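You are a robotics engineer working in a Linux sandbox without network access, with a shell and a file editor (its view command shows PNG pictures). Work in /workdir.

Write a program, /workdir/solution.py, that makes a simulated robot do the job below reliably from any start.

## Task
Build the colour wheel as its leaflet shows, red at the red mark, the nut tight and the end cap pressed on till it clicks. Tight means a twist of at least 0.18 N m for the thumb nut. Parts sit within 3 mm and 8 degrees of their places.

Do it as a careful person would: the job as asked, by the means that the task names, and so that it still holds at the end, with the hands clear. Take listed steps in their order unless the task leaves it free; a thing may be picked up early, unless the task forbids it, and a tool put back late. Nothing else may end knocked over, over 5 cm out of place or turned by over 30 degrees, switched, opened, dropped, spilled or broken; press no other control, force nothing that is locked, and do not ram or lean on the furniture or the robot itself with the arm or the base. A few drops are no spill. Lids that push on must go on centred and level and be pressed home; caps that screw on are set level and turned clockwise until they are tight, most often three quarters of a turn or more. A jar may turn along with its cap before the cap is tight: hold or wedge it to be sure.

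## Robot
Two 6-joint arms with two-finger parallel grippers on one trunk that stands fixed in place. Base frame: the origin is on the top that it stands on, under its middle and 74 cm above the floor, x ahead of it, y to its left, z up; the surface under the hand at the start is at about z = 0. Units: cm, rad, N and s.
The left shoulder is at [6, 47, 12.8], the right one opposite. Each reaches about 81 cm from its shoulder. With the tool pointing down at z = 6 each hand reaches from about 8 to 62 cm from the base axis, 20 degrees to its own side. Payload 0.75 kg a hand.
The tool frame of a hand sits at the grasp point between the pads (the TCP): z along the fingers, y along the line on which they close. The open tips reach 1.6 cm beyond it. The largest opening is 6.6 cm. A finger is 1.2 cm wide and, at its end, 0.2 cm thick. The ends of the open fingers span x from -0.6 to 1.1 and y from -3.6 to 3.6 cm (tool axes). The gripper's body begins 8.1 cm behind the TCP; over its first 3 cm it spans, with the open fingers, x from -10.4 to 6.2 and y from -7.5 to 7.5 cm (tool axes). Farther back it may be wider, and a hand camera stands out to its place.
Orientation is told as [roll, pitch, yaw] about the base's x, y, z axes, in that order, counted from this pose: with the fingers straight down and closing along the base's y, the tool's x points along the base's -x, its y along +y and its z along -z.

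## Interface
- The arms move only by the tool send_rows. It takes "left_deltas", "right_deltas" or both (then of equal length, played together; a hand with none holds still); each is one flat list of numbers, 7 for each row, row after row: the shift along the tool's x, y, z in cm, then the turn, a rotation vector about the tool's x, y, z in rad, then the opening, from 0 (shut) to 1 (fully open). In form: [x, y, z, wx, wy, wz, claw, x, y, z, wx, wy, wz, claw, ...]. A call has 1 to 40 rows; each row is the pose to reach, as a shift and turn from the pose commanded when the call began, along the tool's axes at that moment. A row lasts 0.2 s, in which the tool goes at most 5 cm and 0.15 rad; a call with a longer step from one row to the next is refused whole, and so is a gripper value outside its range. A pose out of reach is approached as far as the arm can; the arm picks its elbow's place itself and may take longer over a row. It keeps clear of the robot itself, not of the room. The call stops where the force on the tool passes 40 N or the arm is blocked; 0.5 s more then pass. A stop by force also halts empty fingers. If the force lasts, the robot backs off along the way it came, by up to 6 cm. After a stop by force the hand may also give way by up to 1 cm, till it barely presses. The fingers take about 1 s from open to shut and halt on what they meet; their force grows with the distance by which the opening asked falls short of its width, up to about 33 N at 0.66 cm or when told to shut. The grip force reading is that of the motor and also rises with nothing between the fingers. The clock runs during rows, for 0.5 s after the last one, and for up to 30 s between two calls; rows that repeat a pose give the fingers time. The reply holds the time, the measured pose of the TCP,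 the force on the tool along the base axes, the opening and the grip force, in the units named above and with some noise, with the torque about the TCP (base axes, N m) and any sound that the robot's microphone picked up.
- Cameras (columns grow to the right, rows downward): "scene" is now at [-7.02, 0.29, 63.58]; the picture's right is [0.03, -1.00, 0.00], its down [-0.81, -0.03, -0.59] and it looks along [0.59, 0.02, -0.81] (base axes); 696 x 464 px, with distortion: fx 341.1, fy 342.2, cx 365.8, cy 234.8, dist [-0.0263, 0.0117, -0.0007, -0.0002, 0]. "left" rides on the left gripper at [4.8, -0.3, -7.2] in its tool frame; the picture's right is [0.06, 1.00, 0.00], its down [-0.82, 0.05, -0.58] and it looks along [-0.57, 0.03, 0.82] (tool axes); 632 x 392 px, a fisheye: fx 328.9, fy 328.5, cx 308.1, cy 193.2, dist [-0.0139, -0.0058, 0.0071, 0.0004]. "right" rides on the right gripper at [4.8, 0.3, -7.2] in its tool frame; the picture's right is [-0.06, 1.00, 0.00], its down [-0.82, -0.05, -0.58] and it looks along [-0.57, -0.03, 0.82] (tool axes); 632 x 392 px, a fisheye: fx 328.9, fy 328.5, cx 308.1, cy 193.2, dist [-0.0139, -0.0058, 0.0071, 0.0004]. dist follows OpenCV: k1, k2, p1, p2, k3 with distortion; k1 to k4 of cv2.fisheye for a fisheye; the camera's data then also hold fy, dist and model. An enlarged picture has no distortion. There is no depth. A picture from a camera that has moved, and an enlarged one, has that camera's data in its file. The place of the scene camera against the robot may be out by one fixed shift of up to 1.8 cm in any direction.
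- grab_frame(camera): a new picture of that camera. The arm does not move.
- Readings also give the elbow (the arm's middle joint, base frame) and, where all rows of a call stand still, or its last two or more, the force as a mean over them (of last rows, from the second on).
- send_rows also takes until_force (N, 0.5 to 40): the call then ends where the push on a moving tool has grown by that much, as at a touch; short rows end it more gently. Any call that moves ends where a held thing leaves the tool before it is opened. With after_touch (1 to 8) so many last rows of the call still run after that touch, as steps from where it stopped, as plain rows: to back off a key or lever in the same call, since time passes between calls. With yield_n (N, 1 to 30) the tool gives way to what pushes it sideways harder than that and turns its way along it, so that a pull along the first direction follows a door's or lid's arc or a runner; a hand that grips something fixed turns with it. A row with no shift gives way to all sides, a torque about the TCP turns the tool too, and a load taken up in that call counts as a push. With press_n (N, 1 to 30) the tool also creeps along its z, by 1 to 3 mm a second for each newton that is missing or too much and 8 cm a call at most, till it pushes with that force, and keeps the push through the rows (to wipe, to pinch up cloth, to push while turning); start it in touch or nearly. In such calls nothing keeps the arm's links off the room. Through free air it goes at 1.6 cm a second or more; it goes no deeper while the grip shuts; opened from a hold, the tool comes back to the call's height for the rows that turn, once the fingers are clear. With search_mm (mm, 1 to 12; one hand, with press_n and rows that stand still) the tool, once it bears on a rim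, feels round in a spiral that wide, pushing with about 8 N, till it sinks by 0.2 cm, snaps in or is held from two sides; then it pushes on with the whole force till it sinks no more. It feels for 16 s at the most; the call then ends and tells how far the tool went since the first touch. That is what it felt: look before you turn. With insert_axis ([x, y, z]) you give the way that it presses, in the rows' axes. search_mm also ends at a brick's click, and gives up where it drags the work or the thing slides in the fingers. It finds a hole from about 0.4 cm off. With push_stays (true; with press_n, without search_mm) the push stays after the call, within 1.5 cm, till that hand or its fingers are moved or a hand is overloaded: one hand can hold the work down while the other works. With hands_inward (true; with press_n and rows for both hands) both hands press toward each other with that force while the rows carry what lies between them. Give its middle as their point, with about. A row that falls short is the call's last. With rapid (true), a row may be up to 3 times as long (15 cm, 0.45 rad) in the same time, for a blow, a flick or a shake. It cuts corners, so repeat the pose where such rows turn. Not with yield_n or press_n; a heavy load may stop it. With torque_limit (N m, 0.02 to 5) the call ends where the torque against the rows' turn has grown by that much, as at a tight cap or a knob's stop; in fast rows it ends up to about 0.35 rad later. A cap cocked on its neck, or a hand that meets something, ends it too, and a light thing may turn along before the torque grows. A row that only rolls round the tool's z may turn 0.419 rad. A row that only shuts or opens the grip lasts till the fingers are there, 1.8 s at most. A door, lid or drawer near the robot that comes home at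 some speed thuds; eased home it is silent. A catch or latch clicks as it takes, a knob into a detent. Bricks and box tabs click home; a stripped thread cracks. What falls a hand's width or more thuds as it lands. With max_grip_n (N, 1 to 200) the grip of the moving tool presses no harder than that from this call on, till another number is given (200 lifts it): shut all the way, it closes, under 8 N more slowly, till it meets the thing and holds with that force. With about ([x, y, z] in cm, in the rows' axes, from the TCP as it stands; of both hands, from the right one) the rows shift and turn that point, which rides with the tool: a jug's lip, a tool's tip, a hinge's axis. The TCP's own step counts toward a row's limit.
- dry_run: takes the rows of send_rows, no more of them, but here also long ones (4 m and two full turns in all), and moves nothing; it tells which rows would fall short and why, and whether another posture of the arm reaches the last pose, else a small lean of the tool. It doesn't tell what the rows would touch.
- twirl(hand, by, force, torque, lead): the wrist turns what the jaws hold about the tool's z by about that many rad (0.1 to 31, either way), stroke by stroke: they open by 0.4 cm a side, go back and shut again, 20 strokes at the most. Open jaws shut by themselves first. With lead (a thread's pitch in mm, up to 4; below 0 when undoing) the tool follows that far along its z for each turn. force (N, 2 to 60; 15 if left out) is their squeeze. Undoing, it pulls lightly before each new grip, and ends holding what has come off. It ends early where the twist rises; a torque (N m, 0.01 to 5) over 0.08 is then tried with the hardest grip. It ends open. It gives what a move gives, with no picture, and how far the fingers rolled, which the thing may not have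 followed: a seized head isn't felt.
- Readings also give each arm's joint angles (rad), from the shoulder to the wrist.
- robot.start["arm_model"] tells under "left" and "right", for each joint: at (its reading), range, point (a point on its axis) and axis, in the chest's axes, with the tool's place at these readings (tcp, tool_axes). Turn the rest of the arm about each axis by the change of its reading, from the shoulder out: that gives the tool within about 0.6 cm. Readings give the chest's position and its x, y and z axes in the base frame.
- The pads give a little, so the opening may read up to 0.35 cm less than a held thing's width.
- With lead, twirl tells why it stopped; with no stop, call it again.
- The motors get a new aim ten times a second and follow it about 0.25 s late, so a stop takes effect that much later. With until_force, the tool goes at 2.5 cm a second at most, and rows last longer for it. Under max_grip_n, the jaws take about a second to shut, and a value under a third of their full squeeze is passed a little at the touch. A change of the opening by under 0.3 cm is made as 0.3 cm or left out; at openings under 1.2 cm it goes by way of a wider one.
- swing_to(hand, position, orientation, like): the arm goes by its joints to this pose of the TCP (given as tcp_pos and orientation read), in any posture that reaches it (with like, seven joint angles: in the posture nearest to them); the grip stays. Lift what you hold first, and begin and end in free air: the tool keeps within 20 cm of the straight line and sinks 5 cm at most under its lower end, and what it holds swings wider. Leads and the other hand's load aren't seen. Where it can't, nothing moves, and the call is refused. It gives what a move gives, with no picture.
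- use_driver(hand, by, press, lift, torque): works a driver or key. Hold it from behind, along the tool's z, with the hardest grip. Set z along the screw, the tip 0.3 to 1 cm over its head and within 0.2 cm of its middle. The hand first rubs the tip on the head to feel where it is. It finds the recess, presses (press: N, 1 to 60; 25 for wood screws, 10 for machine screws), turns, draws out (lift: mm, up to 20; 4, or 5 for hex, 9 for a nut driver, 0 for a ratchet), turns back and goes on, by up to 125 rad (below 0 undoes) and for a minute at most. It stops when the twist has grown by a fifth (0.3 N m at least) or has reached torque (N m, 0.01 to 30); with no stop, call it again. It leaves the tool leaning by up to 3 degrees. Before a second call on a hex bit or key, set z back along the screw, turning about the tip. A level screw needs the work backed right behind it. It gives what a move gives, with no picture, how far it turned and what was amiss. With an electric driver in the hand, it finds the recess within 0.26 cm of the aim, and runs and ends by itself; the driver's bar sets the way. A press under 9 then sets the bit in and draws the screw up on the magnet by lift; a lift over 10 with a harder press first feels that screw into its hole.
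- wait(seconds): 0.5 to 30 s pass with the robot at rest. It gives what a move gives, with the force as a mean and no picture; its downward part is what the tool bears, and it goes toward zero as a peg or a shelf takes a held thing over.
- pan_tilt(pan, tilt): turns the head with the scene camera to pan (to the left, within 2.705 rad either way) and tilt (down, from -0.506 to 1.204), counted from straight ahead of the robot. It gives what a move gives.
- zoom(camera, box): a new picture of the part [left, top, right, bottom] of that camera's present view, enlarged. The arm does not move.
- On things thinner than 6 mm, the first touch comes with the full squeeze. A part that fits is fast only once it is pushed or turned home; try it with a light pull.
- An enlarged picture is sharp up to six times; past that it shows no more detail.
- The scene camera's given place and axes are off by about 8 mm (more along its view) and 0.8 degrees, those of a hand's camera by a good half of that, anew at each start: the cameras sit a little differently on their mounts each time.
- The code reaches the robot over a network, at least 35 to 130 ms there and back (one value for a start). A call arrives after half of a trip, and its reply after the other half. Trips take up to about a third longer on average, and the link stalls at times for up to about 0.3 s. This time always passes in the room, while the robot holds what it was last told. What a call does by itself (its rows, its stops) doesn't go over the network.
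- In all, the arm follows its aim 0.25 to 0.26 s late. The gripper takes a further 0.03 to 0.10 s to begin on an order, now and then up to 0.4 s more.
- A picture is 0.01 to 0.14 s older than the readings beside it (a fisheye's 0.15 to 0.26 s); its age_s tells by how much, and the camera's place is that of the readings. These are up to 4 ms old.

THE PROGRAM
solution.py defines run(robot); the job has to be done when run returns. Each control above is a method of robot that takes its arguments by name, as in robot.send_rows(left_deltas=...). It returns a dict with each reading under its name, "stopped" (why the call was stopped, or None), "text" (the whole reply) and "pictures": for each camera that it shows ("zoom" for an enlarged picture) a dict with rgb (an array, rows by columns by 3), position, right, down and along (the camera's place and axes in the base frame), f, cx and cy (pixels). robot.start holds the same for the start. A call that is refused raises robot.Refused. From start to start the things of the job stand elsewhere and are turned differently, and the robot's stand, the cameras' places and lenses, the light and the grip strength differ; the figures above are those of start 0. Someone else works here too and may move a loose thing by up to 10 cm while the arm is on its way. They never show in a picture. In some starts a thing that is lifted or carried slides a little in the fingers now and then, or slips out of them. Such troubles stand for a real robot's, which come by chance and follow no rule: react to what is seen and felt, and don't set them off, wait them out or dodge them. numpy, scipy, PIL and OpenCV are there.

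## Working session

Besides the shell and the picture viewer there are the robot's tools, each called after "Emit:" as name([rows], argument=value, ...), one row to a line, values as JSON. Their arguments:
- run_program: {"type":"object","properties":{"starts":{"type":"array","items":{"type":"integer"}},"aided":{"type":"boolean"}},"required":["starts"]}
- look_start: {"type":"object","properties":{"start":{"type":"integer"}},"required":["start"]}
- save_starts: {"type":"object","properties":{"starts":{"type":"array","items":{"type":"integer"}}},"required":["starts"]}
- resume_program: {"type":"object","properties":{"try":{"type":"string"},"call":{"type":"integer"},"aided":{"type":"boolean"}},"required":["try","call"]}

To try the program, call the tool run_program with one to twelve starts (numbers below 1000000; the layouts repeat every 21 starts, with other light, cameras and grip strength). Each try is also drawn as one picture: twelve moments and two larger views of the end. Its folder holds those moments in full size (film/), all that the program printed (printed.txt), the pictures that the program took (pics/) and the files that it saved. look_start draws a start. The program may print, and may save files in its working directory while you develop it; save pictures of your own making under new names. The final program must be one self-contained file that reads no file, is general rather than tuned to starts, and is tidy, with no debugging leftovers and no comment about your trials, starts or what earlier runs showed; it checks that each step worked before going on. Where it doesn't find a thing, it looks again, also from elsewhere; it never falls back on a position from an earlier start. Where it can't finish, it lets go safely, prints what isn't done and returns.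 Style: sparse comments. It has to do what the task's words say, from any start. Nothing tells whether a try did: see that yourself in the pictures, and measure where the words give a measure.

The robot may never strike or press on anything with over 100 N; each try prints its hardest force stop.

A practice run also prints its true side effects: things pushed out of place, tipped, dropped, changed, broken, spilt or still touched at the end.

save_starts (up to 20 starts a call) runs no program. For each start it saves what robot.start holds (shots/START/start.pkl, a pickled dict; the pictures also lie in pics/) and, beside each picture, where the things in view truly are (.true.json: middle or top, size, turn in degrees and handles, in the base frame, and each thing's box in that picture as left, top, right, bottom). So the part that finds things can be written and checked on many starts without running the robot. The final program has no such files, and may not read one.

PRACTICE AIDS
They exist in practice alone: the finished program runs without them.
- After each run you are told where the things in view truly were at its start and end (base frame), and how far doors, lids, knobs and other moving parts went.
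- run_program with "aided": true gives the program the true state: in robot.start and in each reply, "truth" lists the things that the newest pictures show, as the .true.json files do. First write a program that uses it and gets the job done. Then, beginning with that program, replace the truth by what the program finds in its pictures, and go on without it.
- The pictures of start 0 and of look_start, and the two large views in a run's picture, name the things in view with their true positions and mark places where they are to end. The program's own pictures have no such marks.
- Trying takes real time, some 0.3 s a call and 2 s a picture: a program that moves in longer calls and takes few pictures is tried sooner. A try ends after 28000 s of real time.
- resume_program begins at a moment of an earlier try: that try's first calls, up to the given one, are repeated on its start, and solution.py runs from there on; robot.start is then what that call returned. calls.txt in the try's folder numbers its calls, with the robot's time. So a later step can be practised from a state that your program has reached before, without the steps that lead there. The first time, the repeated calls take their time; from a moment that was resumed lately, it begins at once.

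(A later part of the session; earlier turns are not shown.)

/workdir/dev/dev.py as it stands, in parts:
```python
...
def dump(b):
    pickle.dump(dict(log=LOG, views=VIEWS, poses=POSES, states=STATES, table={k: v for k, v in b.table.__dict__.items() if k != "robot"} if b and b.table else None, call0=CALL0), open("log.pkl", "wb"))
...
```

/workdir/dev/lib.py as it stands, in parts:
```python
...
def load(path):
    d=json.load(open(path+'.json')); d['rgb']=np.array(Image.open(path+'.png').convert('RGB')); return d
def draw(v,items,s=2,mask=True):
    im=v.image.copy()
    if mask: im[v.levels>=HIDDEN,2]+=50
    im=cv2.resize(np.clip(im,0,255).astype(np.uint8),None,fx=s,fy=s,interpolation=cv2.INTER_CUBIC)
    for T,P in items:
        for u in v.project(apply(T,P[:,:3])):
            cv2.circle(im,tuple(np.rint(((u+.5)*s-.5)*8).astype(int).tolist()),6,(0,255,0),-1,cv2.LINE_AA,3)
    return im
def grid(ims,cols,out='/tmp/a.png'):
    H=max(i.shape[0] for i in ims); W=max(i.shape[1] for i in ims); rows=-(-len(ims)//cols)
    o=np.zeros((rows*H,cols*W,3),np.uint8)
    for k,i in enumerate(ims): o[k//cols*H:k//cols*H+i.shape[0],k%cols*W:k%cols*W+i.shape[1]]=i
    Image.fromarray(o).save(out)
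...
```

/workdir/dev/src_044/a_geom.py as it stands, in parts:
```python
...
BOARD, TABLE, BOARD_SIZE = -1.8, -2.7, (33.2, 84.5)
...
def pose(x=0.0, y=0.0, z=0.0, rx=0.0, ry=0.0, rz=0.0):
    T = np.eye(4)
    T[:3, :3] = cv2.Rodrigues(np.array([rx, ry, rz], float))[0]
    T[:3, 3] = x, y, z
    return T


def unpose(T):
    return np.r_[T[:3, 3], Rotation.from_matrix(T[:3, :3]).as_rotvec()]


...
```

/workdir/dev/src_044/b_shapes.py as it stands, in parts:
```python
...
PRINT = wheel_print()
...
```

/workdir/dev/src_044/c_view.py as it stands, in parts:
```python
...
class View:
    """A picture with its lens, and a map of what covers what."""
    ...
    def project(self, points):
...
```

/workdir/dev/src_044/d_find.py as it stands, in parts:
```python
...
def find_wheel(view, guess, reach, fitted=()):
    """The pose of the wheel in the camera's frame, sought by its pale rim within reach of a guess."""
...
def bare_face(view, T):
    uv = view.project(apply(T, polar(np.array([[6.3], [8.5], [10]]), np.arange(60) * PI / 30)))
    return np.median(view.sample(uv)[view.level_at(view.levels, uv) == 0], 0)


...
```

View /tmp/caps.png

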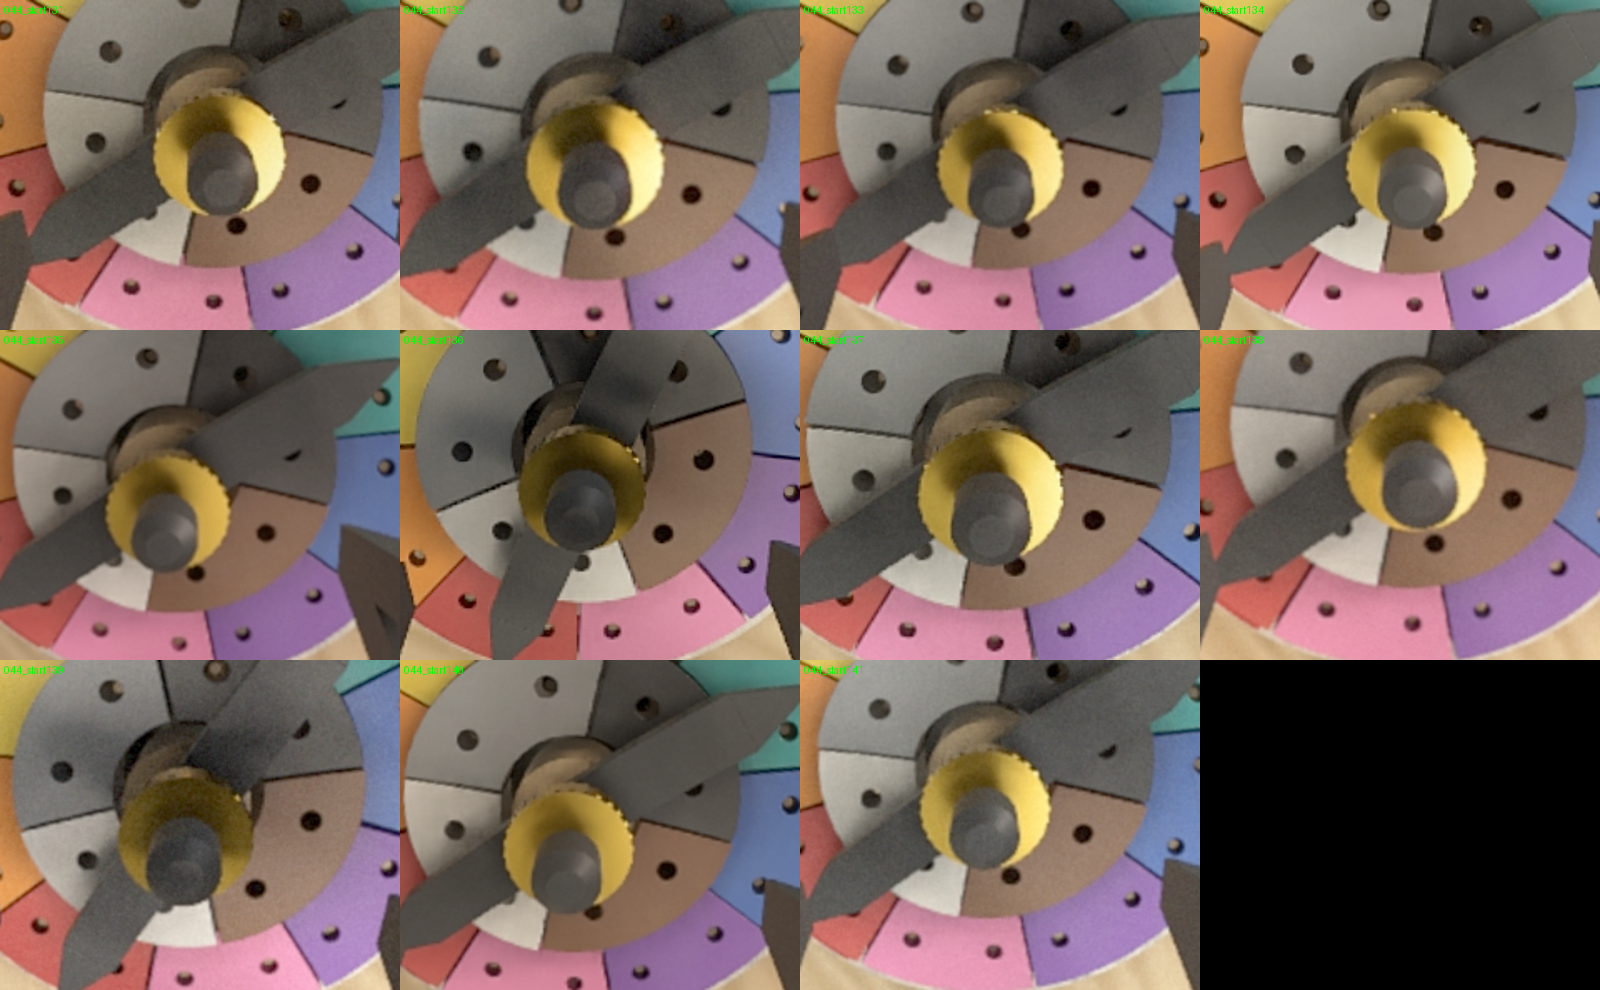

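```bash
cd /workdir/dev; export OMP_NUM_THREADS=1 OPENBLAS_NUM_THREADS=1
cat > /tmp/t.py <<'E'
from lib import *
import time
ims=[]
for n in ('005','008','011'):
    v=View(load(f'../runs/044_start130/pics/{n}_scene'))
    t=time.time(); T,share=find_wheel(v, inv(v.stated)@pose(33,0,-TABLE),15)
    print(n, unpose(v.stated@T), share, time.time()-t, bare_face(v,T))
    u=(v.project(T[:3,3])*4).astype(int)
    for items in ([],[(T,PRINT)]):
        im=draw(v,items,4,False); ims.append(im[u[1]-220:u[1]+220,u[0]-240:u[0]+240])
grid(ims[::2]+ims[1::2],3)
import glob
for d in sorted(glob.glob('../runs/04[024]_*')):
    fs=sorted(glob.glob(d+'/pics/*_scene.json'),key=lambda f:int(os.path.basename(f).split('_')[0]))
    v=View(load(fs[1][:-5])); T,share=find_wheel(v, inv(v.stated)@pose(33,0,-TABLE),15)
    print(d, unpose(v.stated@T), round(share,2), bare_face(v,T))
E
PYTHONPATH=$PYTHONPATH:. python /tmp/t.py
```

```text
005 [31.118  1.53   4.493 -0.034 -0.136 -0.032] 0.2822966507177033 6.35053825378418 [254.508 254.496 252.589]
008 [30.614  2.119  4.834 -0.094 -0.129 -0.06 ] 0.30935251798561153 5.6140196323394775 [254.714 254.541 252.477]
011 [31.371  1.499  4.795 -0.079 -0.161 -0.074] 0.32057416267942584 5.926608085632324 [254.547 254.438 251.812]
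../runs/040_start20 [31.484 -5.309  4.915 -0.005 -0.014  0.009] 0.71 [211.878 202.542 177.143]
../runs/040_start43 [33.829 -3.92   3.612 -0.006 -0.011 -0.001] 0.77 [191.149 170.244 146.068]
../runs/040_start44 [32.193 -5.605  4.966  0.001 -0.008 -0.007] 0.79 [178.062 170.385 148.609]
../runs/040_start45 [32.68  -6.132  4.213  0.003  0.002  0.001] 0.71 [226.127 210.163 183.946]
../runs/040_start48 [31.237 -3.137  3.723  0.012  0.001  0.014] 0.84 [234.766 230.84  217.955]
../runs/040_start49 [33.053 -4.616  3.369 -0.001  0.001 -0.007] 0.7 [180.907 177.135 150.584]
../runs/040_start51 [32.36   0.728  2.726  0.004 -0.004 -0.002] 0.71 [171.186 161.578 137.291]
../runs/040_start52 [33.069 -3.973  3.267  0.006 -0.003 -0.001] 0.74 [163.281 153.885 138.781]
../runs/040_start53 [32.591 -6.444  2.453  0.001 -0.003 -0.009] 0.82 [166.558 155.018 133.54 ]
../runs/040_start54 [31.863 -3.674  3.121  0.004 -0.002  0.002] 0.8 [175.52  160.313 134.396]
../runs/042_start118 [30.579 -0.904  3.875  0.001  0.01   0.003] 0.89 [174.125 163.13  143.384]
../runs/042_start119 [31.218 -4.643  4.019 -0.005  0.003  0.007] 0.85 [240.812 231.991 208.87 ]
../runs/042_start120 [33.355 -5.74   3.765 -0.001 -0.006 -0.018] 0.78 [182.704 180.506 160.128]
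../runs/042_start121 [32.493 -4.643  4.492 -0.005 -0.007  0.014] 0.8 [204.882 187.417 155.203]
../runs/042_start122 [32.624 -5.575  2.655 -0.007  0.005 -0.003] 0.7 [187.66  177.145 157.594]
../runs/042_start123 [33.632 -5.304  3.554 -0.003 -0.001 -0.001] 0.81 [206.299 195.34  178.906]
../runs/042_start124 [31.475 -4.931  2.741 -0.005  0.002 -0.001] 0.76 [220.879 202.093 170.956]
../runs/042_start125 [32.711 -3.902  2.946  0.003 -0.012  0.011] 0.69 [248.014 223.919 191.357]
../runs/042_start126 [30.592 -0.116  3.694 -0.001  0.008  0.012] 0.72 [221.359 197.615 167.688]
../runs/042_start127 [31.589 -4.115  5.218  0.015 -0.01  -0.012] 0.84 [192.896 181.49  156.514]
../runs/042_start128 [30.54  -5.627  4.209 -0.01  -0.004 -0.009] 0.71 [191.599 173.899 153.998]
../runs/042_start129 [33.68  -4.73   3.746  0.007 -0.005  0.005] 0.79 [163.78  147.203 129.938]
../runs/044_start130 [31.118  1.53   4.493 -0.034 -0.136 -0.032] 0.28 [254.508 254.496 252.589]
../runs/044_start131 [33.426 -5.694  1.517 -0.007  0.003  0.002] 0.67 [235.509 222.061 189.16 ]
../runs/044_start132 [33.265 -4.617  2.451 -0.006 -0.005 -0.01 ] 0.66 [210.368 197.633 167.984]
../runs/044_start133 [32.297 -4.744  2.271 -0.004 -0.011 -0.005] 0.78 [218.043 193.781 162.251]
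../runs/044_start134 [32.009 -3.532  4.503 -0.002 -0.013  0.002] 0.73 [226.859 211.112 184.67 ]
../runs/044_start135 [32.466  0.507  2.678 -0.002 -0.01  -0.003] 0.83 [190.463 169.347 145.387]
../runs/044_start136 [32.778 -3.638  3.012  0.001 -0.002 -0.004] 0.85 [194.373 180.708 150.317]
../runs/044_start137 [31.317 -4.467  5.747 -0.011 -0.012 -0.   ] 0.84 [221.136 203.275 173.188]
../runs/044_start138 [33.375 -4.703  3.543 -0.003 -0.004  0.001] 0.78 [214.979 203.219 178.188]
../runs/044_start139 [33.064  0.83   3.098 -0.003 -0.007 -0.015] 0.82 [228.436 211.07  187.555]
../runs/044_start140 [30.6   -3.802  3.388 -0.004  0.017 -0.005] 0.83 [180.703 164.94  142.797]
../runs/044_start141 [30.37  -5.319  1.18  -0.004  0.029 -0.006] 0.7 [182.371 169.262 151.74 ]
```

View /tmp/a.png

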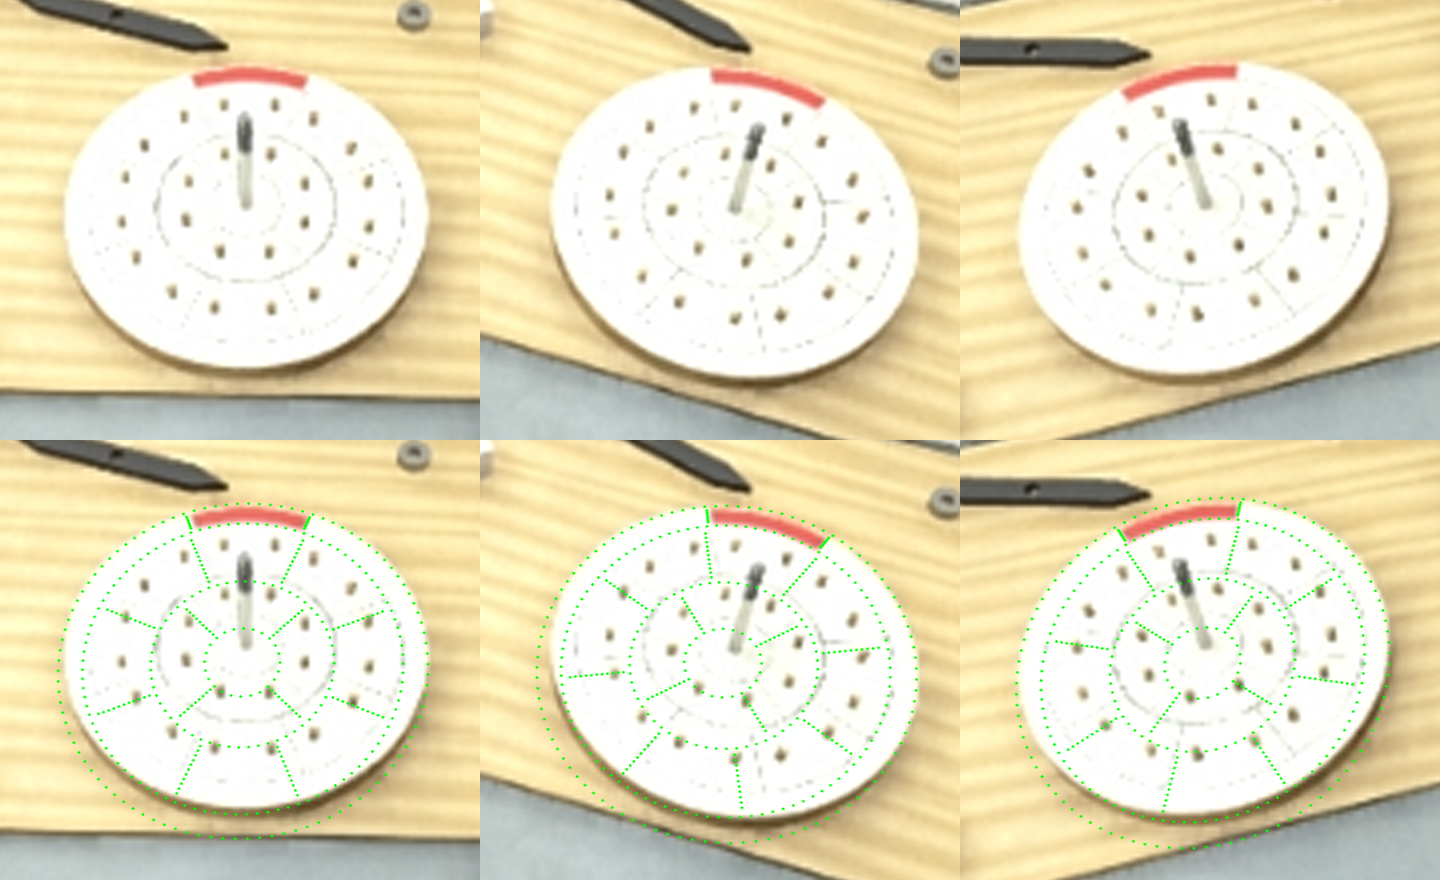

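```bash
cd /workdir/dev; export OMP_NUM_THREADS=1 OPENBLAS_NUM_THREADS=1; ls ../shots | sort -n | tr '\n' ' '; ls ../shots/0 ../shots/0/pics; cat ../shots/0/pics/*scene.true.json | head -c 900; echo
cat > /tmp/t.py <<'E'
from lib import *
import glob
for d in sorted(glob.glob('../runs/04[024]_*')):
    fs=sorted(glob.glob(d+'/pics/*.json'),key=lambda f:int(os.path.basename(f).split('_')[0]))
    out=[]
    for f in fs[:6]:
        im=load(f[:-5])['rgb']; out.append(f"{os.path.basename(f)[:-5]} m{im.mean():.0f} p95 {np.percentile(im[...,0],95):.0f}")
    print(os.path.basename(d), ' | '.join(out))
E
PYTHONPATH=$PYTHONPATH:. python /tmp/t.py
```

```text
0 1 2 3 4 5 6 7 8 9 10 11 12 13 14 15 16 17 18 19 ../shots/0:
pics
start.pkl

../shots/0/pics:
000_left.json
000_left.png
000_left.true.json
000_right.json
000_right.png
000_right.true.json
000_scene.json
000_scene.png
000_scene.true.json
{"time_s": 0.0, "things": [{"name": "red colour block", "centre": [21.7, -15.4, 1.7], "size": [7.1, 4.3, 1.5], "yaw": -22.0, "tilt": 0, "foot_top_z": [0.9, 2.4], "box": [436, 273, 463, 307]}, {"name": "orange colour block", "centre": [34.1, -38.0, 1.7], "size": [7.1, 4.3, 1.5], "yaw": -107.0, "tilt": 0, "foot_top_z": [0.9, 2.4], "box": [529, 231, 564, 254]}, {"name": "yellow colour block", "centre": [14.7, 8.2, 0.8], "size": [7.1, 4.3, 1.5], "yaw": -122.0, "tilt": 0, "foot_top_z": [0.0, 1.5], "box": [313, 309, 348, 342]}, {"name": "green colour block", "centre": [36.3, 23.0, 1.7], "size": [7.1, 4.3, 1.5], "yaw": -90.0, "tilt": 0, "foot_top_z": [0.9, 2.4], "box": [257, 220, 289, 240]}, {"name": "teal colour block", "centre": [33.5, -23.7, 1.7], "size": [7.1, 4.3, 1.5], "yaw": -82.0, "tilt": 0, "foot_top_z": [0.9, 2.4], "box": [463, 234, 496, 255]}, {"name": "blue colour block", "centre": 
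040_start20 000_left m108 p95 227 | 000_scene m99 p95 208 | 000_right m108 p95 223 | 005_scene m100 p95 207 | 006_zoom m138 p95 197 | 009_right m114 p95 234
040_start43 000_left m112 p95 219 | 000_scene m85 p95 191 | 000_right m109 p95 252 | 005_scene m92 p95 204 | 006_zoom m116 p95 175 | 009_right m128 p95 255
040_start44 000_left m125 p95 255 | 000_scene m102 p95 211 | 000_right m116 p95 255 | 005_scene m106 p95 238 | 006_zoom m113 p95 163 | 009_right m110 p95 226
040_start45 000_left m88 p95 190 | 000_scene m109 p95 230 | 000_right m103 p95 211 | 005_scene m111 p95 230 | 006_zoom m141 p95 203 | 009_right m109 p95 217
040_start48 000_left m126 p95 252 | 000_scene m124 p95 236 | 000_right m117 p95 241 | 005_scene m124 p95 233 | 006_zoom m166 p95 226 | 009_right m131 p95 249
040_start49 000_left m106 p95 217 | 000_scene m97 p95 187 | 000_right m84 p95 195 | 005_scene m101 p95 225 | 006_zoom m114 p95 159 | 009_right m81 p95 164
040_start51 000_left m115 p95 234 | 000_scene m100 p95 197 | 000_right m101 p95 235 | 005_scene m100 p95 226 | 006_zoom m107 p95 158 | 009_right m93 p95 185
040_start52 000_left m89 p95 187 | 000_scene m84 p95 187 | 000_right m115 p95 254 | 005_scene m87 p95 200 | 006_zoom m102 p95 144 | 009_right m102 p95 200
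040_start53 000_left m135 p95 255 | 000_scene m87 p95 181 | 000_right m129 p95 255 | 005_scene m91 p95 202 | 006_zoom m102 p95 149 | 009_right m124 p95 229
040_start54 000_left m92 p95 193 | 000_scene m94 p95 222 | 000_right m106 p95 242 | 005_scene m96 p95 222 | 006_zoom m112 p95 166 | 009_right m109 p95 205
042_start118 000_left m135 p95 255 | 000_scene m97 p95 192 | 000_right m105 p95 228 | 005_scene m99 p95 199 | 006_zoom m115 p95 168 | 009_right m111 p95 216
042_start119 000_left m124 p95 227 | 000_scene m127 p95 246 | 000_right m93 p95 195 | 005_scene m134 p95 247 | 006_zoom m162 p95 225 | 009_right m119 p95 225
042_start120 000_left m107 p95 209 | 000_scene m96 p95 194 | 000_right m115 p95 250 | 005_scene m103 p95 219 | 006_zoom m121 p95 168 | 009_right m113 p95 218
042_start121 000_left m124 p95 253 | 000_scene m111 p95 222 | 000_right m116 p95 255 | 005_scene m113 p95 234 | 006_zoom m129 p95 191 | 009_right m117 p95 231
042_start122 000_left m108 p95 220 | 000_scene m102 p95 193 | 000_right m113 p95 246 | 005_scene m106 p95 210 | 006_zoom m121 p95 172 | 009_right m112 p95 215
042_start123 000_left m126 p95 234 | 000_scene m105 p95 212 | 000_right m112 p95 227 | 005_scene m108 p95 217 | 006_zoom m132 p95 191 | 009_right m117 p95 224
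042_start124 000_left m119 p95 222 | 000_scene m98 p95 210 | 000_right m95 p95 215 | 005_scene m100 p95 215 | 006_zoom m136 p95 203 | 009_right m103 p95 222
042_start125 000_left m155 p95 255 | 000_scene m122 p95 243 | 000_right m130 p95 255 | 005_scene m122 p95 255 | 006_zoom m153 p95 228 | 009_right m127 p95 251
042_start126 000_left m110 p95 220 | 000_scene m109 p95 206 | 000_right m113 p95 242 | 005_scene m107 p95 228 | 006_zoom m134 p95 204 | 009_right m116 p95 234
042_start127 000_left m97 p95 218 | 000_scene m107 p95 241 | 000_right m94 p95 221 | 005_scene m108 p95 252 | 006_zoom m120 p95 174 | 009_right m89 p95 175
042_start128 000_left m104 p95 225 | 000_scene m95 p95 200 | 000_right m127 p95 255 | 005_scene m102 p95 244 | 006_zoom m117 p95 172 | 009_right m113 p95 218
042_start129 000_left m100 p95 232 | 000_scene m87 p95 191 | 000_right m98 p95 238 | 005_scene m95 p95 228 | 006_zoom m104 p95 152 | 009_right m88 p95 179
044_start130 000_left m163 p95 255 | 000_scene m131 p95 253 | 000_right m120 p95 244 | 005_scene m138 p95 255 | 008_scene m144 p95 255 | 011_scene m140 p95 254
044_start131 000_left m115 p95 231 | 000_scene m116 p95 230 | 000_right m105 p95 230 | 005_scene m117 p95 248 | 006_zoom m145 p95 211 | 009_right m108 p95 215
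044_start132 000_left m106 p95 216 | 000_scene m97 p95 198 | 000_right m101 p95 210 | 005_scene m96 p95 207 | 006_zoom m131 p95 192 | 009_right m104 p95 207
044_start133 000_left m101 p95 216 | 000_scene m107 p95 224 | 000_right m106 p95 228 | 005_scene m107 p95 225 | 006_zoom m137 p95 204 | 009_right m104 p95 210
044_start134 000_left m135 p95 250 | 000_scene m116 p95 227 | 000_right m126 p95 249 | 005_scene m120 p95 252 | 006_zoom m148 p95 212 | 009_right m130 p95 239
044_start135 000_left m100 p95 213 | 000_scene m94 p95 208 | 000_right m99 p95 232 | 005_scene m101 p95 226 | 006_zoom m114 p95 173 | 009_right m91 p95 195
044_start136 000_left m100 p95 215 | 000_scene m96 p95 192 | 000_right m98 p95 219 | 005_scene m94 p95 192 | 006_zoom m134 p95 196 | 009_right m102 p95 210
044_start137 000_left m108 p95 211 | 000_scene m112 p95 225 | 000_right m109 p95 224 | 005_scene m112 p95 232 | 006_zoom m136 p95 201 | 009_right m110 p95 213
044_start138 000_left m142 p95 255 | 000_scene m114 p95 226 | 000_right m128 p95 255 | 005_scene m120 p95 240 | 006_zoom m140 p95 199 | 009_right m121 p95 227
044_start139 000_left m113 p95 211 | 000_scene m98 p95 213 | 000_right m132 p95 255 | 005_scene m107 p95 224 | 006_zoom m143 p95 210 | 009_right m120 p95 230
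044_start140 000_left m89 p95 198 | 000_scene m101 p95 223 | 000_right m101 p95 232 | 005_scene m103 p95 221 | 006_zoom m117 p95 174 | 009_right m97 p95 193
044_start141 000_left m132 p95 251 | 000_scene m93 p95 201 | 000_right m109 p95 243 | 005_scene m97 p95 210 | 006_zoom m118 p95 173 | 009_right m118 p95 224
```

Emit:
save_starts(starts=[200,201,202,203,204,205,206,207,208,209,210,211,212,213,214,215,216,217,218,219])

```text
shots/200: start.pkl, pics/000_scene.true.json, pics/000_right.true.json, pics/000_left.true.json
shots/201: start.pkl, pics/000_scene.true.json, pics/000_right.true.json, pics/000_left.true.json
shots/202: start.pkl, pics/000_scene.true.json, pics/000_right.true.json, pics/000_left.true.json
shots/203: start.pkl, pics/000_scene.true.json, pics/000_right.true.json, pics/000_left.true.json
shots/204: start.pkl, pics/000_scene.true.json, pics/000_right.true.json, pics/000_left.true.json
shots/205: start.pkl, pics/000_scene.true.json, pics/000_right.true.json, pics/000_left.true.json
shots/206: start.pkl, pics/000_scene.true.json, pics/000_right.true.json, pics/000_left.true.json
shots/207: start.pkl, pics/000_scene.true.json, pics/000_right.true.json, pics/000_left.true.json
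shots/208: start.pkl, pics/000_scene.true.json, pics/000_right.true.json, pics/000_left.true.json
shots/209: start.pkl, pics/000_scene.true.json, pics/000_right.true.json, pics/000_left.true.json
shots/210: start.pkl, pics/000_scene.true.json, pics/000_right.true.json, pics/000_left.true.json
shots/211: start.pkl, pics/000_scene.true.json, pics/000_right.true.json, pics/000_left.true.json
shots/212: start.pkl, pics/000_scene.true.json, pics/000_right.true.json, pics/000_left.true.json
shots/213: start.pkl, pics/000_scene.true.json, pics/000_right.true.json, pics/000_left.true.json
shots/214: start.pkl, pics/000_scene.true.json, pics/000_right.true.json, pics/000_left.true.json
shots/215: start.pkl, pics/000_scene.true.json, pics/000_right.true.json, pics/000_left.true.json
shots/216: start.pkl, pics/000_scene.true.json, pics/000_right.true.json, pics/000_left.true.json
shots/217: start.pkl, pics/000_scene.true.json, pics/000_right.true.json, pics/000_left.true.json
shots/218: start.pkl, pics/000_scene.true.json, pics/000_right.true.json, pics/000_left.true.json
shots/219: start.pkl, pics/000_scene.true.json, pics/000_right.true.json, pics/000_left.true.json
```

```bash
ls /workdir/shots | wc -l
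```

```text
40
```

Emit:
save_starts(starts=[220,221,222,223,224,225,226,227,228,229,230,231,232,233,234,235,236,237,238,239])

```text
shots/220: start.pkl, pics/000_scene.true.json, pics/000_right.true.json, pics/000_left.true.json
shots/221: start.pkl, pics/000_scene.true.json, pics/000_right.true.json, pics/000_left.true.json
shots/222: start.pkl, pics/000_scene.true.json, pics/000_right.true.json, pics/000_left.true.json
shots/223: start.pkl, pics/000_scene.true.json, pics/000_right.true.json, pics/000_left.true.json
shots/224: start.pkl, pics/000_scene.true.json, pics/000_right.true.json, pics/000_left.true.json
shots/225: start.pkl, pics/000_scene.true.json, pics/000_right.true.json, pics/000_left.true.json
shots/226: start.pkl, pics/000_scene.true.json, pics/000_right.true.json, pics/000_left.true.json
shots/227: start.pkl, pics/000_scene.true.json, pics/000_right.true.json, pics/000_left.true.json
shots/228: start.pkl, pics/000_scene.true.json, pics/000_right.true.json, pics/000_left.true.json
shots/229: start.pkl, pics/000_scene.true.json, pics/000_right.true.json, pics/000_left.true.json
shots/230: start.pkl, pics/000_scene.true.json, pics/000_right.true.json, pics/000_left.true.json
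shots/231: start.pkl, pics/000_scene.true.json, pics/000_right.true.json, pics/000_left.true.json
shots/232: start.pkl, pics/000_scene.true.json, pics/000_right.true.json, pics/000_left.true.json
shots/233: start.pkl, pics/000_scene.true.json, pics/000_right.true.json, pics/000_left.true.json
shots/234: start.pkl, pics/000_scene.true.json, pics/000_right.true.json, pics/000_left.true.json
shots/235: start.pkl, pics/000_scene.true.json, pics/000_right.true.json, pics/000_left.true.json
shots/236: start.pkl, pics/000_scene.true.json, pics/000_right.true.json, pics/000_left.true.json
shots/237: start.pkl, pics/000_scene.true.json, pics/000_right.true.json, pics/000_left.true.json
shots/238: start.pkl, pics/000_scene.true.json, pics/000_right.true.json, pics/000_left.true.json
shots/239: start.pkl, pics/000_scene.true.json, pics/000_right.true.json, pics/000_left.true.json
```

Emit:
save_starts(starts=[240,241,242,243,244,245,246,247,248,249,250,251,252,253,254,255,256,257,258,259])

```text
shots/240: start.pkl, pics/000_scene.true.json, pics/000_right.true.json, pics/000_left.true.json
shots/241: start.pkl, pics/000_scene.true.json, pics/000_right.true.json, pics/000_left.true.json
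shots/242: start.pkl, pics/000_scene.true.json, pics/000_right.true.json, pics/000_left.true.json
shots/243: start.pkl, pics/000_scene.true.json, pics/000_right.true.json, pics/000_left.true.json
shots/244: start.pkl, pics/000_scene.true.json, pics/000_right.true.json, pics/000_left.true.json
shots/245: start.pkl, pics/000_scene.true.json, pics/000_right.true.json, pics/000_left.true.json
shots/246: start.pkl, pics/000_scene.true.json, pics/000_right.true.json, pics/000_left.true.json
shots/247: start.pkl, pics/000_scene.true.json, pics/000_right.true.json, pics/000_left.true.json
shots/248: start.pkl, pics/000_scene.true.json, pics/000_right.true.json, pics/000_left.true.json
shots/249: start.pkl, pics/000_scene.true.json, pics/000_right.true.json, pics/000_left.true.json
shots/250: start.pkl, pics/000_scene.true.json, pics/000_right.true.json, pics/000_left.true.json
shots/251: start.pkl, pics/000_scene.true.json, pics/000_right.true.json, pics/000_left.true.json
shots/252: start.pkl, pics/000_scene.true.json, pics/000_right.true.json, pics/000_left.true.json
shots/253: start.pkl, pics/000_scene.true.json, pics/000_right.true.json, pics/000_left.true.json
shots/254: start.pkl, pics/000_scene.true.json, pics/000_right.true.json, pics/000_left.true.json
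shots/255: start.pkl, pics/000_scene.true.json, pics/000_right.true.json, pics/000_left.true.json
shots/256: start.pkl, pics/000_scene.true.json, pics/000_right.true.json, pics/000_left.true.json
shots/257: start.pkl, pics/000_scene.true.json, pics/000_right.true.json, pics/000_left.true.json
shots/258: start.pkl, pics/000_scene.true.json, pics/000_right.true.json, pics/000_left.true.json
shots/259: start.pkl, pics/000_scene.true.json, pics/000_right.true.json, pics/000_left.true.json
```

Emit:
save_starts(starts=[260,261,262,263,264,265,266,267,268,269,270,271,272,273,274,275,276,277,278,279])

```text
shots/260: start.pkl, pics/000_scene.true.json, pics/000_right.true.json, pics/000_left.true.json
shots/261: start.pkl, pics/000_scene.true.json, pics/000_right.true.json, pics/000_left.true.json
shots/262: start.pkl, pics/000_scene.true.json, pics/000_right.true.json, pics/000_left.true.json
shots/263: start.pkl, pics/000_scene.true.json, pics/000_right.true.json, pics/000_left.true.json
shots/264: start.pkl, pics/000_scene.true.json, pics/000_right.true.json, pics/000_left.true.json
shots/265: start.pkl, pics/000_scene.true.json, pics/000_right.true.json, pics/000_left.true.json
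shots/266: start.pkl, pics/000_scene.true.json, pics/000_right.true.json, pics/000_left.true.json
shots/267: start.pkl, pics/000_scene.true.json, pics/000_right.true.json, pics/000_left.true.json
shots/268: start.pkl, pics/000_scene.true.json, pics/000_right.true.json, pics/000_left.true.json
shots/269: start.pkl, pics/000_scene.true.json, pics/000_right.true.json, pics/000_left.true.json
shots/270: start.pkl, pics/000_scene.true.json, pics/000_right.true.json, pics/000_left.true.json
shots/271: start.pkl, pics/000_scene.true.json, pics/000_right.true.json, pics/000_left.true.json
shots/272: start.pkl, pics/000_scene.true.json, pics/000_right.true.json, pics/000_left.true.json
shots/273: start.pkl, pics/000_scene.true.json, pics/000_right.true.json, pics/000_left.true.json
shots/274: start.pkl, pics/000_scene.true.json, pics/000_right.true.json, pics/000_left.true.json
shots/275: start.pkl, pics/000_scene.true.json, pics/000_right.true.json, pics/000_left.true.json
shots/276: start.pkl, pics/000_scene.true.json, pics/000_right.true.json, pics/000_left.true.json
shots/277: start.pkl, pics/000_scene.true.json, pics/000_right.true.json, pics/000_left.true.json
shots/278: start.pkl, pics/000_scene.true.json, pics/000_right.true.json, pics/000_left.true.json
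shots/279: start.pkl, pics/000_scene.true.json, pics/000_right.true.json, pics/000_left.true.json
```

Emit:
save_starts(starts=[280,281,282,283,284,285,286,287,288,289,290,291,292,293,294,295,296,297,298,299])

```text
shots/280: start.pkl, pics/000_scene.true.json, pics/000_right.true.json, pics/000_left.true.json
shots/281: start.pkl, pics/000_scene.true.json, pics/000_right.true.json, pics/000_left.true.json
shots/282: start.pkl, pics/000_scene.true.json, pics/000_right.true.json, pics/000_left.true.json
shots/283: start.pkl, pics/000_scene.true.json, pics/000_right.true.json, pics/000_left.true.json
shots/284: start.pkl, pics/000_scene.true.json, pics/000_right.true.json, pics/000_left.true.json
shots/285: start.pkl, pics/000_scene.true.json, pics/000_right.true.json, pics/000_left.true.json
shots/286: start.pkl, pics/000_scene.true.json, pics/000_right.true.json, pics/000_left.true.json
shots/287: start.pkl, pics/000_scene.true.json, pics/000_right.true.json, pics/000_left.true.json
shots/288: start.pkl, pics/000_scene.true.json, pics/000_right.true.json, pics/000_left.true.json
shots/289: start.pkl, pics/000_scene.true.json, pics/000_right.true.json, pics/000_left.true.json
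shots/290: start.pkl, pics/000_scene.true.json, pics/000_right.true.json, pics/000_left.true.json
shots/291: start.pkl, pics/000_scene.true.json, pics/000_right.true.json, pics/000_left.true.json
shots/292: start.pkl, pics/000_scene.true.json, pics/000_right.true.json, pics/000_left.true.json
shots/293: start.pkl, pics/000_scene.true.json, pics/000_right.true.json, pics/000_left.true.json
shots/294: start.pkl, pics/000_scene.true.json, pics/000_right.true.json, pics/000_left.true.json
shots/295: start.pkl, pics/000_scene.true.json, pics/000_right.true.json, pics/000_left.true.json
shots/296: start.pkl, pics/000_scene.true.json, pics/000_right.true.json, pics/000_left.true.json
shots/297: start.pkl, pics/000_scene.true.json, pics/000_right.true.json, pics/000_left.true.json
shots/298: start.pkl, pics/000_scene.true.json, pics/000_right.true.json, pics/000_left.true.json
shots/299: start.pkl, pics/000_scene.true.json, pics/000_right.true.json, pics/000_left.true.json
```

```bash
cd /workdir/dev; export OMP_NUM_THREADS=1 OPENBLAS_NUM_THREADS=1
cat > ex.py <<'E'
from lib import *
import glob,sys
from scipy.ndimage import gaussian_filter
res={}
for s in range(200+int(sys.argv[1]),300,2):
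    v=View(load(f'../shots/{s}/pics/000_scene'))
    T,share=find_wheel(v, inv(v.stated)@pose(33,0,-TABLE),15)
    r=dict(T=unpose(v.stated@T),share=share,face=bare_face(v,T))
    for c in ('scene','left','right'):
        im=load(f'../shots/{s}/pics/000_{c}')['rgb'].astype(float); g=im.mean(-1)
        hp=g-gaussian_filter(g,1.0); lp=gaussian_filter(g,1.0)-gaussian_filter(g,3.0)
        r[c]=(im.mean(), np.log(im[...,0].mean()/im[...,1].mean()), np.log(im[...,2].mean()/im[...,1].mean()), np.median(abs(hp)), np.percentile(abs(hp),99)/np.percentile(abs(lp),99))
    res[s]=r
pickle.dump(res,open(f'/tmp/ex{sys.argv[1]}.pkl','wb'))
E
python ex.py 0 & python ex.py 1; wait
cat > /tmp/t.py <<'E'
import pickle,numpy as np
np.set_printoptions(suppress=True,precision=2,linewidth=170)
r={**pickle.load(open('/tmp/ex0.pkl','rb')),**pickle.load(open('/tmp/ex1.pkl','rb'))}
print('lowest share')
for s in sorted(r,key=lambda s:r[s]['share'])[:14]: print(s,round(r[s]['share'],2),r[s]['T'],r[s]['face'],np.array(r[s]['scene']))
print('brightest face',[(s,int(r[s]['face'].mean())) for s in sorted(r,key=lambda s:-r[s]['face'].mean())[:10]])
print('darkest face',[(s,int(r[s]['face'].mean())) for s in sorted(r,key=lambda s:r[s]['face'].mean())[:5]])
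for c in ('scene','left','right'):
    for i,n in enumerate(('mean','red','blue','noise','sharp')):
        o=sorted(r,key=lambda s:r[s][c][i]); print(c,n,[(s,round(float(r[s][c][i]),2)) for s in o[:3]+[o[50]]+o[-4:]])
E
python /tmp/t.py
```

```text
lowest share
281 0.29 [50.46 13.96  2.58  0.05  0.08  0.11] [177.43 142.31  99.47] [93.27  0.17 -0.18  0.98  0.8 ]
221 0.32 [47.51 14.82  1.93  0.13  0.07 -0.19] [226.39 188.86 138.41] [123.91   0.07  -0.08   0.86   0.87]
222 0.36 [47.85 20.49  1.92 -0.05  0.15  0.17] [205.1  174.24 119.41] [100.3    0.05  -0.14   1.3    1.02]
298 0.39 [31.46  0.84  2.15  0.04 -0.06  0.1 ] [223.96 203.88 175.55] [118.87   0.08  -0.1    0.91   0.64]
204 0.4 [30.46 -4.97  5.02 -0.09 -0.14 -0.03] [234.29 217.52 186.97] [113.95   0.1   -0.16   0.75   0.8 ]
205 0.42 [31.44 -5.    4.5   0.11 -0.11  0.07] [184.46 170.24 146.77] [96.41  0.09 -0.12  0.53  0.73]
211 0.53 [33.37 -5.84  4.01 -0.01 -0.01 -0.19] [252.36 233.27 206.2 ] [120.64   0.11  -0.14   0.68   0.73]
267 0.54 [32.94 -4.51  2.64 -0.01 -0.   -0.17] [205.36 194.77 175.54] [105.18   0.11  -0.14   0.62   0.71]
230 0.59 [31.21 -4.58  3.65  0.   -0.   -0.  ] [214.46 194.7  165.13] [115.32   0.1   -0.12   0.96   0.71]
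228 0.63 [31.07 -5.46  2.94 -0.01  0.01 -0.  ] [187.19 168.91 146.76] [92.78  0.13 -0.14  0.71  0.69]
202 0.63 [32.08  0.08  2.59  0.    0.01  0.  ] [185.88 160.83 131.88] [102.79   0.14  -0.17   0.62   0.68]
201 0.64 [31.51 -4.01  3.67 -0.01  0.01  0.  ] [150.85 133.5  110.51] [79.91  0.14 -0.18  0.68  0.86]
244 0.64 [32.31  0.21  4.46 -0.01  0.    0.01] [201.93 190.29 170.63] [108.53   0.1   -0.12   0.73   0.95]
252 0.64 [32.06 -0.17  3.26 -0.   -0.    0.  ] [204.69 188.14 158.91] [102.46   0.14  -0.19   0.73   0.87]
brightest face [(296, 247), (211, 230), (270, 228), (208, 217), (299, 215), (273, 214), (204, 212), (261, 212), (257, 210), (240, 208)]
darkest face [(201, 131), (248, 133), (203, 138), (281, 139), (247, 139)]
scene mean [(248, 72.45), (201, 79.91), (297, 87.58), (274, 104.37), (299, 128.14), (263, 129.44), (296, 129.79), (270, 134.63)]
scene red [(248, 0.0), (285, 0.02), (297, 0.02), (200, 0.09), (212, 0.17), (241, 0.17), (281, 0.17), (227, 0.2)]
scene blue [(259, -0.21), (272, -0.2), (253, -0.2), (223, -0.13), (225, -0.06), (295, -0.06), (269, -0.06), (256, -0.04)]
scene noise [(247, 0.49), (205, 0.53), (272, 0.56), (209, 0.81), (225, 1.46), (235, 1.47), (268, 1.55), (251, 1.57)]
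scene sharp [(268, 0.62), (298, 0.64), (229, 0.64), (235, 0.79), (261, 1.02), (231, 1.02), (208, 1.04), (250, 1.05)]
left mean [(201, 84.48), (288, 85.17), (213, 90.38), (236, 119.37), (296, 146.49), (299, 152.9), (211, 157.4), (226, 163.65)]
left red [(248, 0.03), (271, 0.04), (219, 0.06), (293, 0.12), (298, 0.2), (251, 0.21), (266, 0.23), (233, 0.26)]
left blue [(233, -0.34), (243, -0.32), (261, -0.26), (228, -0.2), (224, -0.13), (277, -0.13), (249, -0.12), (271, -0.12)]
left noise [(245, 0.43), (251, 0.46), (283, 0.48), (243, 0.87), (257, 1.5), (254, 1.51), (232, 1.52), (215, 1.57)]
left sharp [(288, 0.38), (200, 0.38), (239, 0.39), (262, 0.59), (223, 0.81), (228, 0.81), (252, 0.85), (219, 0.87)]
right mean [(297, 80.1), (278, 80.9), (249, 84.83), (258, 106.51), (268, 128.17), (267, 130.92), (211, 136.61), (296, 137.05)]
right red [(260, 0.01), (227, 0.01), (248, 0.03), (293, 0.11), (259, 0.16), (281, 0.16), (205, 0.16), (228, 0.17)]
right blue [(270, -0.26), (253, -0.25), (258, -0.25), (200, -0.17), (234, -0.1), (269, -0.1), (248, -0.09), (260, -0.08)]
right noise [(247, 0.52), (251, 0.53), (284, 0.56), (263, 0.88), (277, 1.44), (268, 1.48), (288, 1.51), (214, 1.59)]
right sharp [(242, 0.37), (265, 0.37), (269, 0.38), (203, 0.56), (295, 0.78), (212, 0.79), (238, 0.82), (210, 0.83)]
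```

```bash
cd /workdir/dev; export OMP_NUM_THREADS=1 OPENBLAS_NUM_THREADS=1
cat > /tmp/t.py <<'E'
from lib import *
r={**pickle.load(open('/tmp/ex0.pkl','rb')),**pickle.load(open('/tmp/ex1.pkl','rb'))}
ims=[]
for s in (281,221,222,298,204,205,211,267,296):
    v=View(load(f'../shots/{s}/pics/000_scene')); T=inv(v.stated)@pose(*r[s]['T'])
    im=draw(v,[(T,PRINT[::2])],2,False)[220:620,420:940].copy(); cv2.putText(im,str(s),(4,20),0,0.7,(0,0,255),2); ims.append(im)
grid(ims,3)
E
PYTHONPATH=$PYTHONPATH:. python /tmp/t.py
```

```text
(no output)
```

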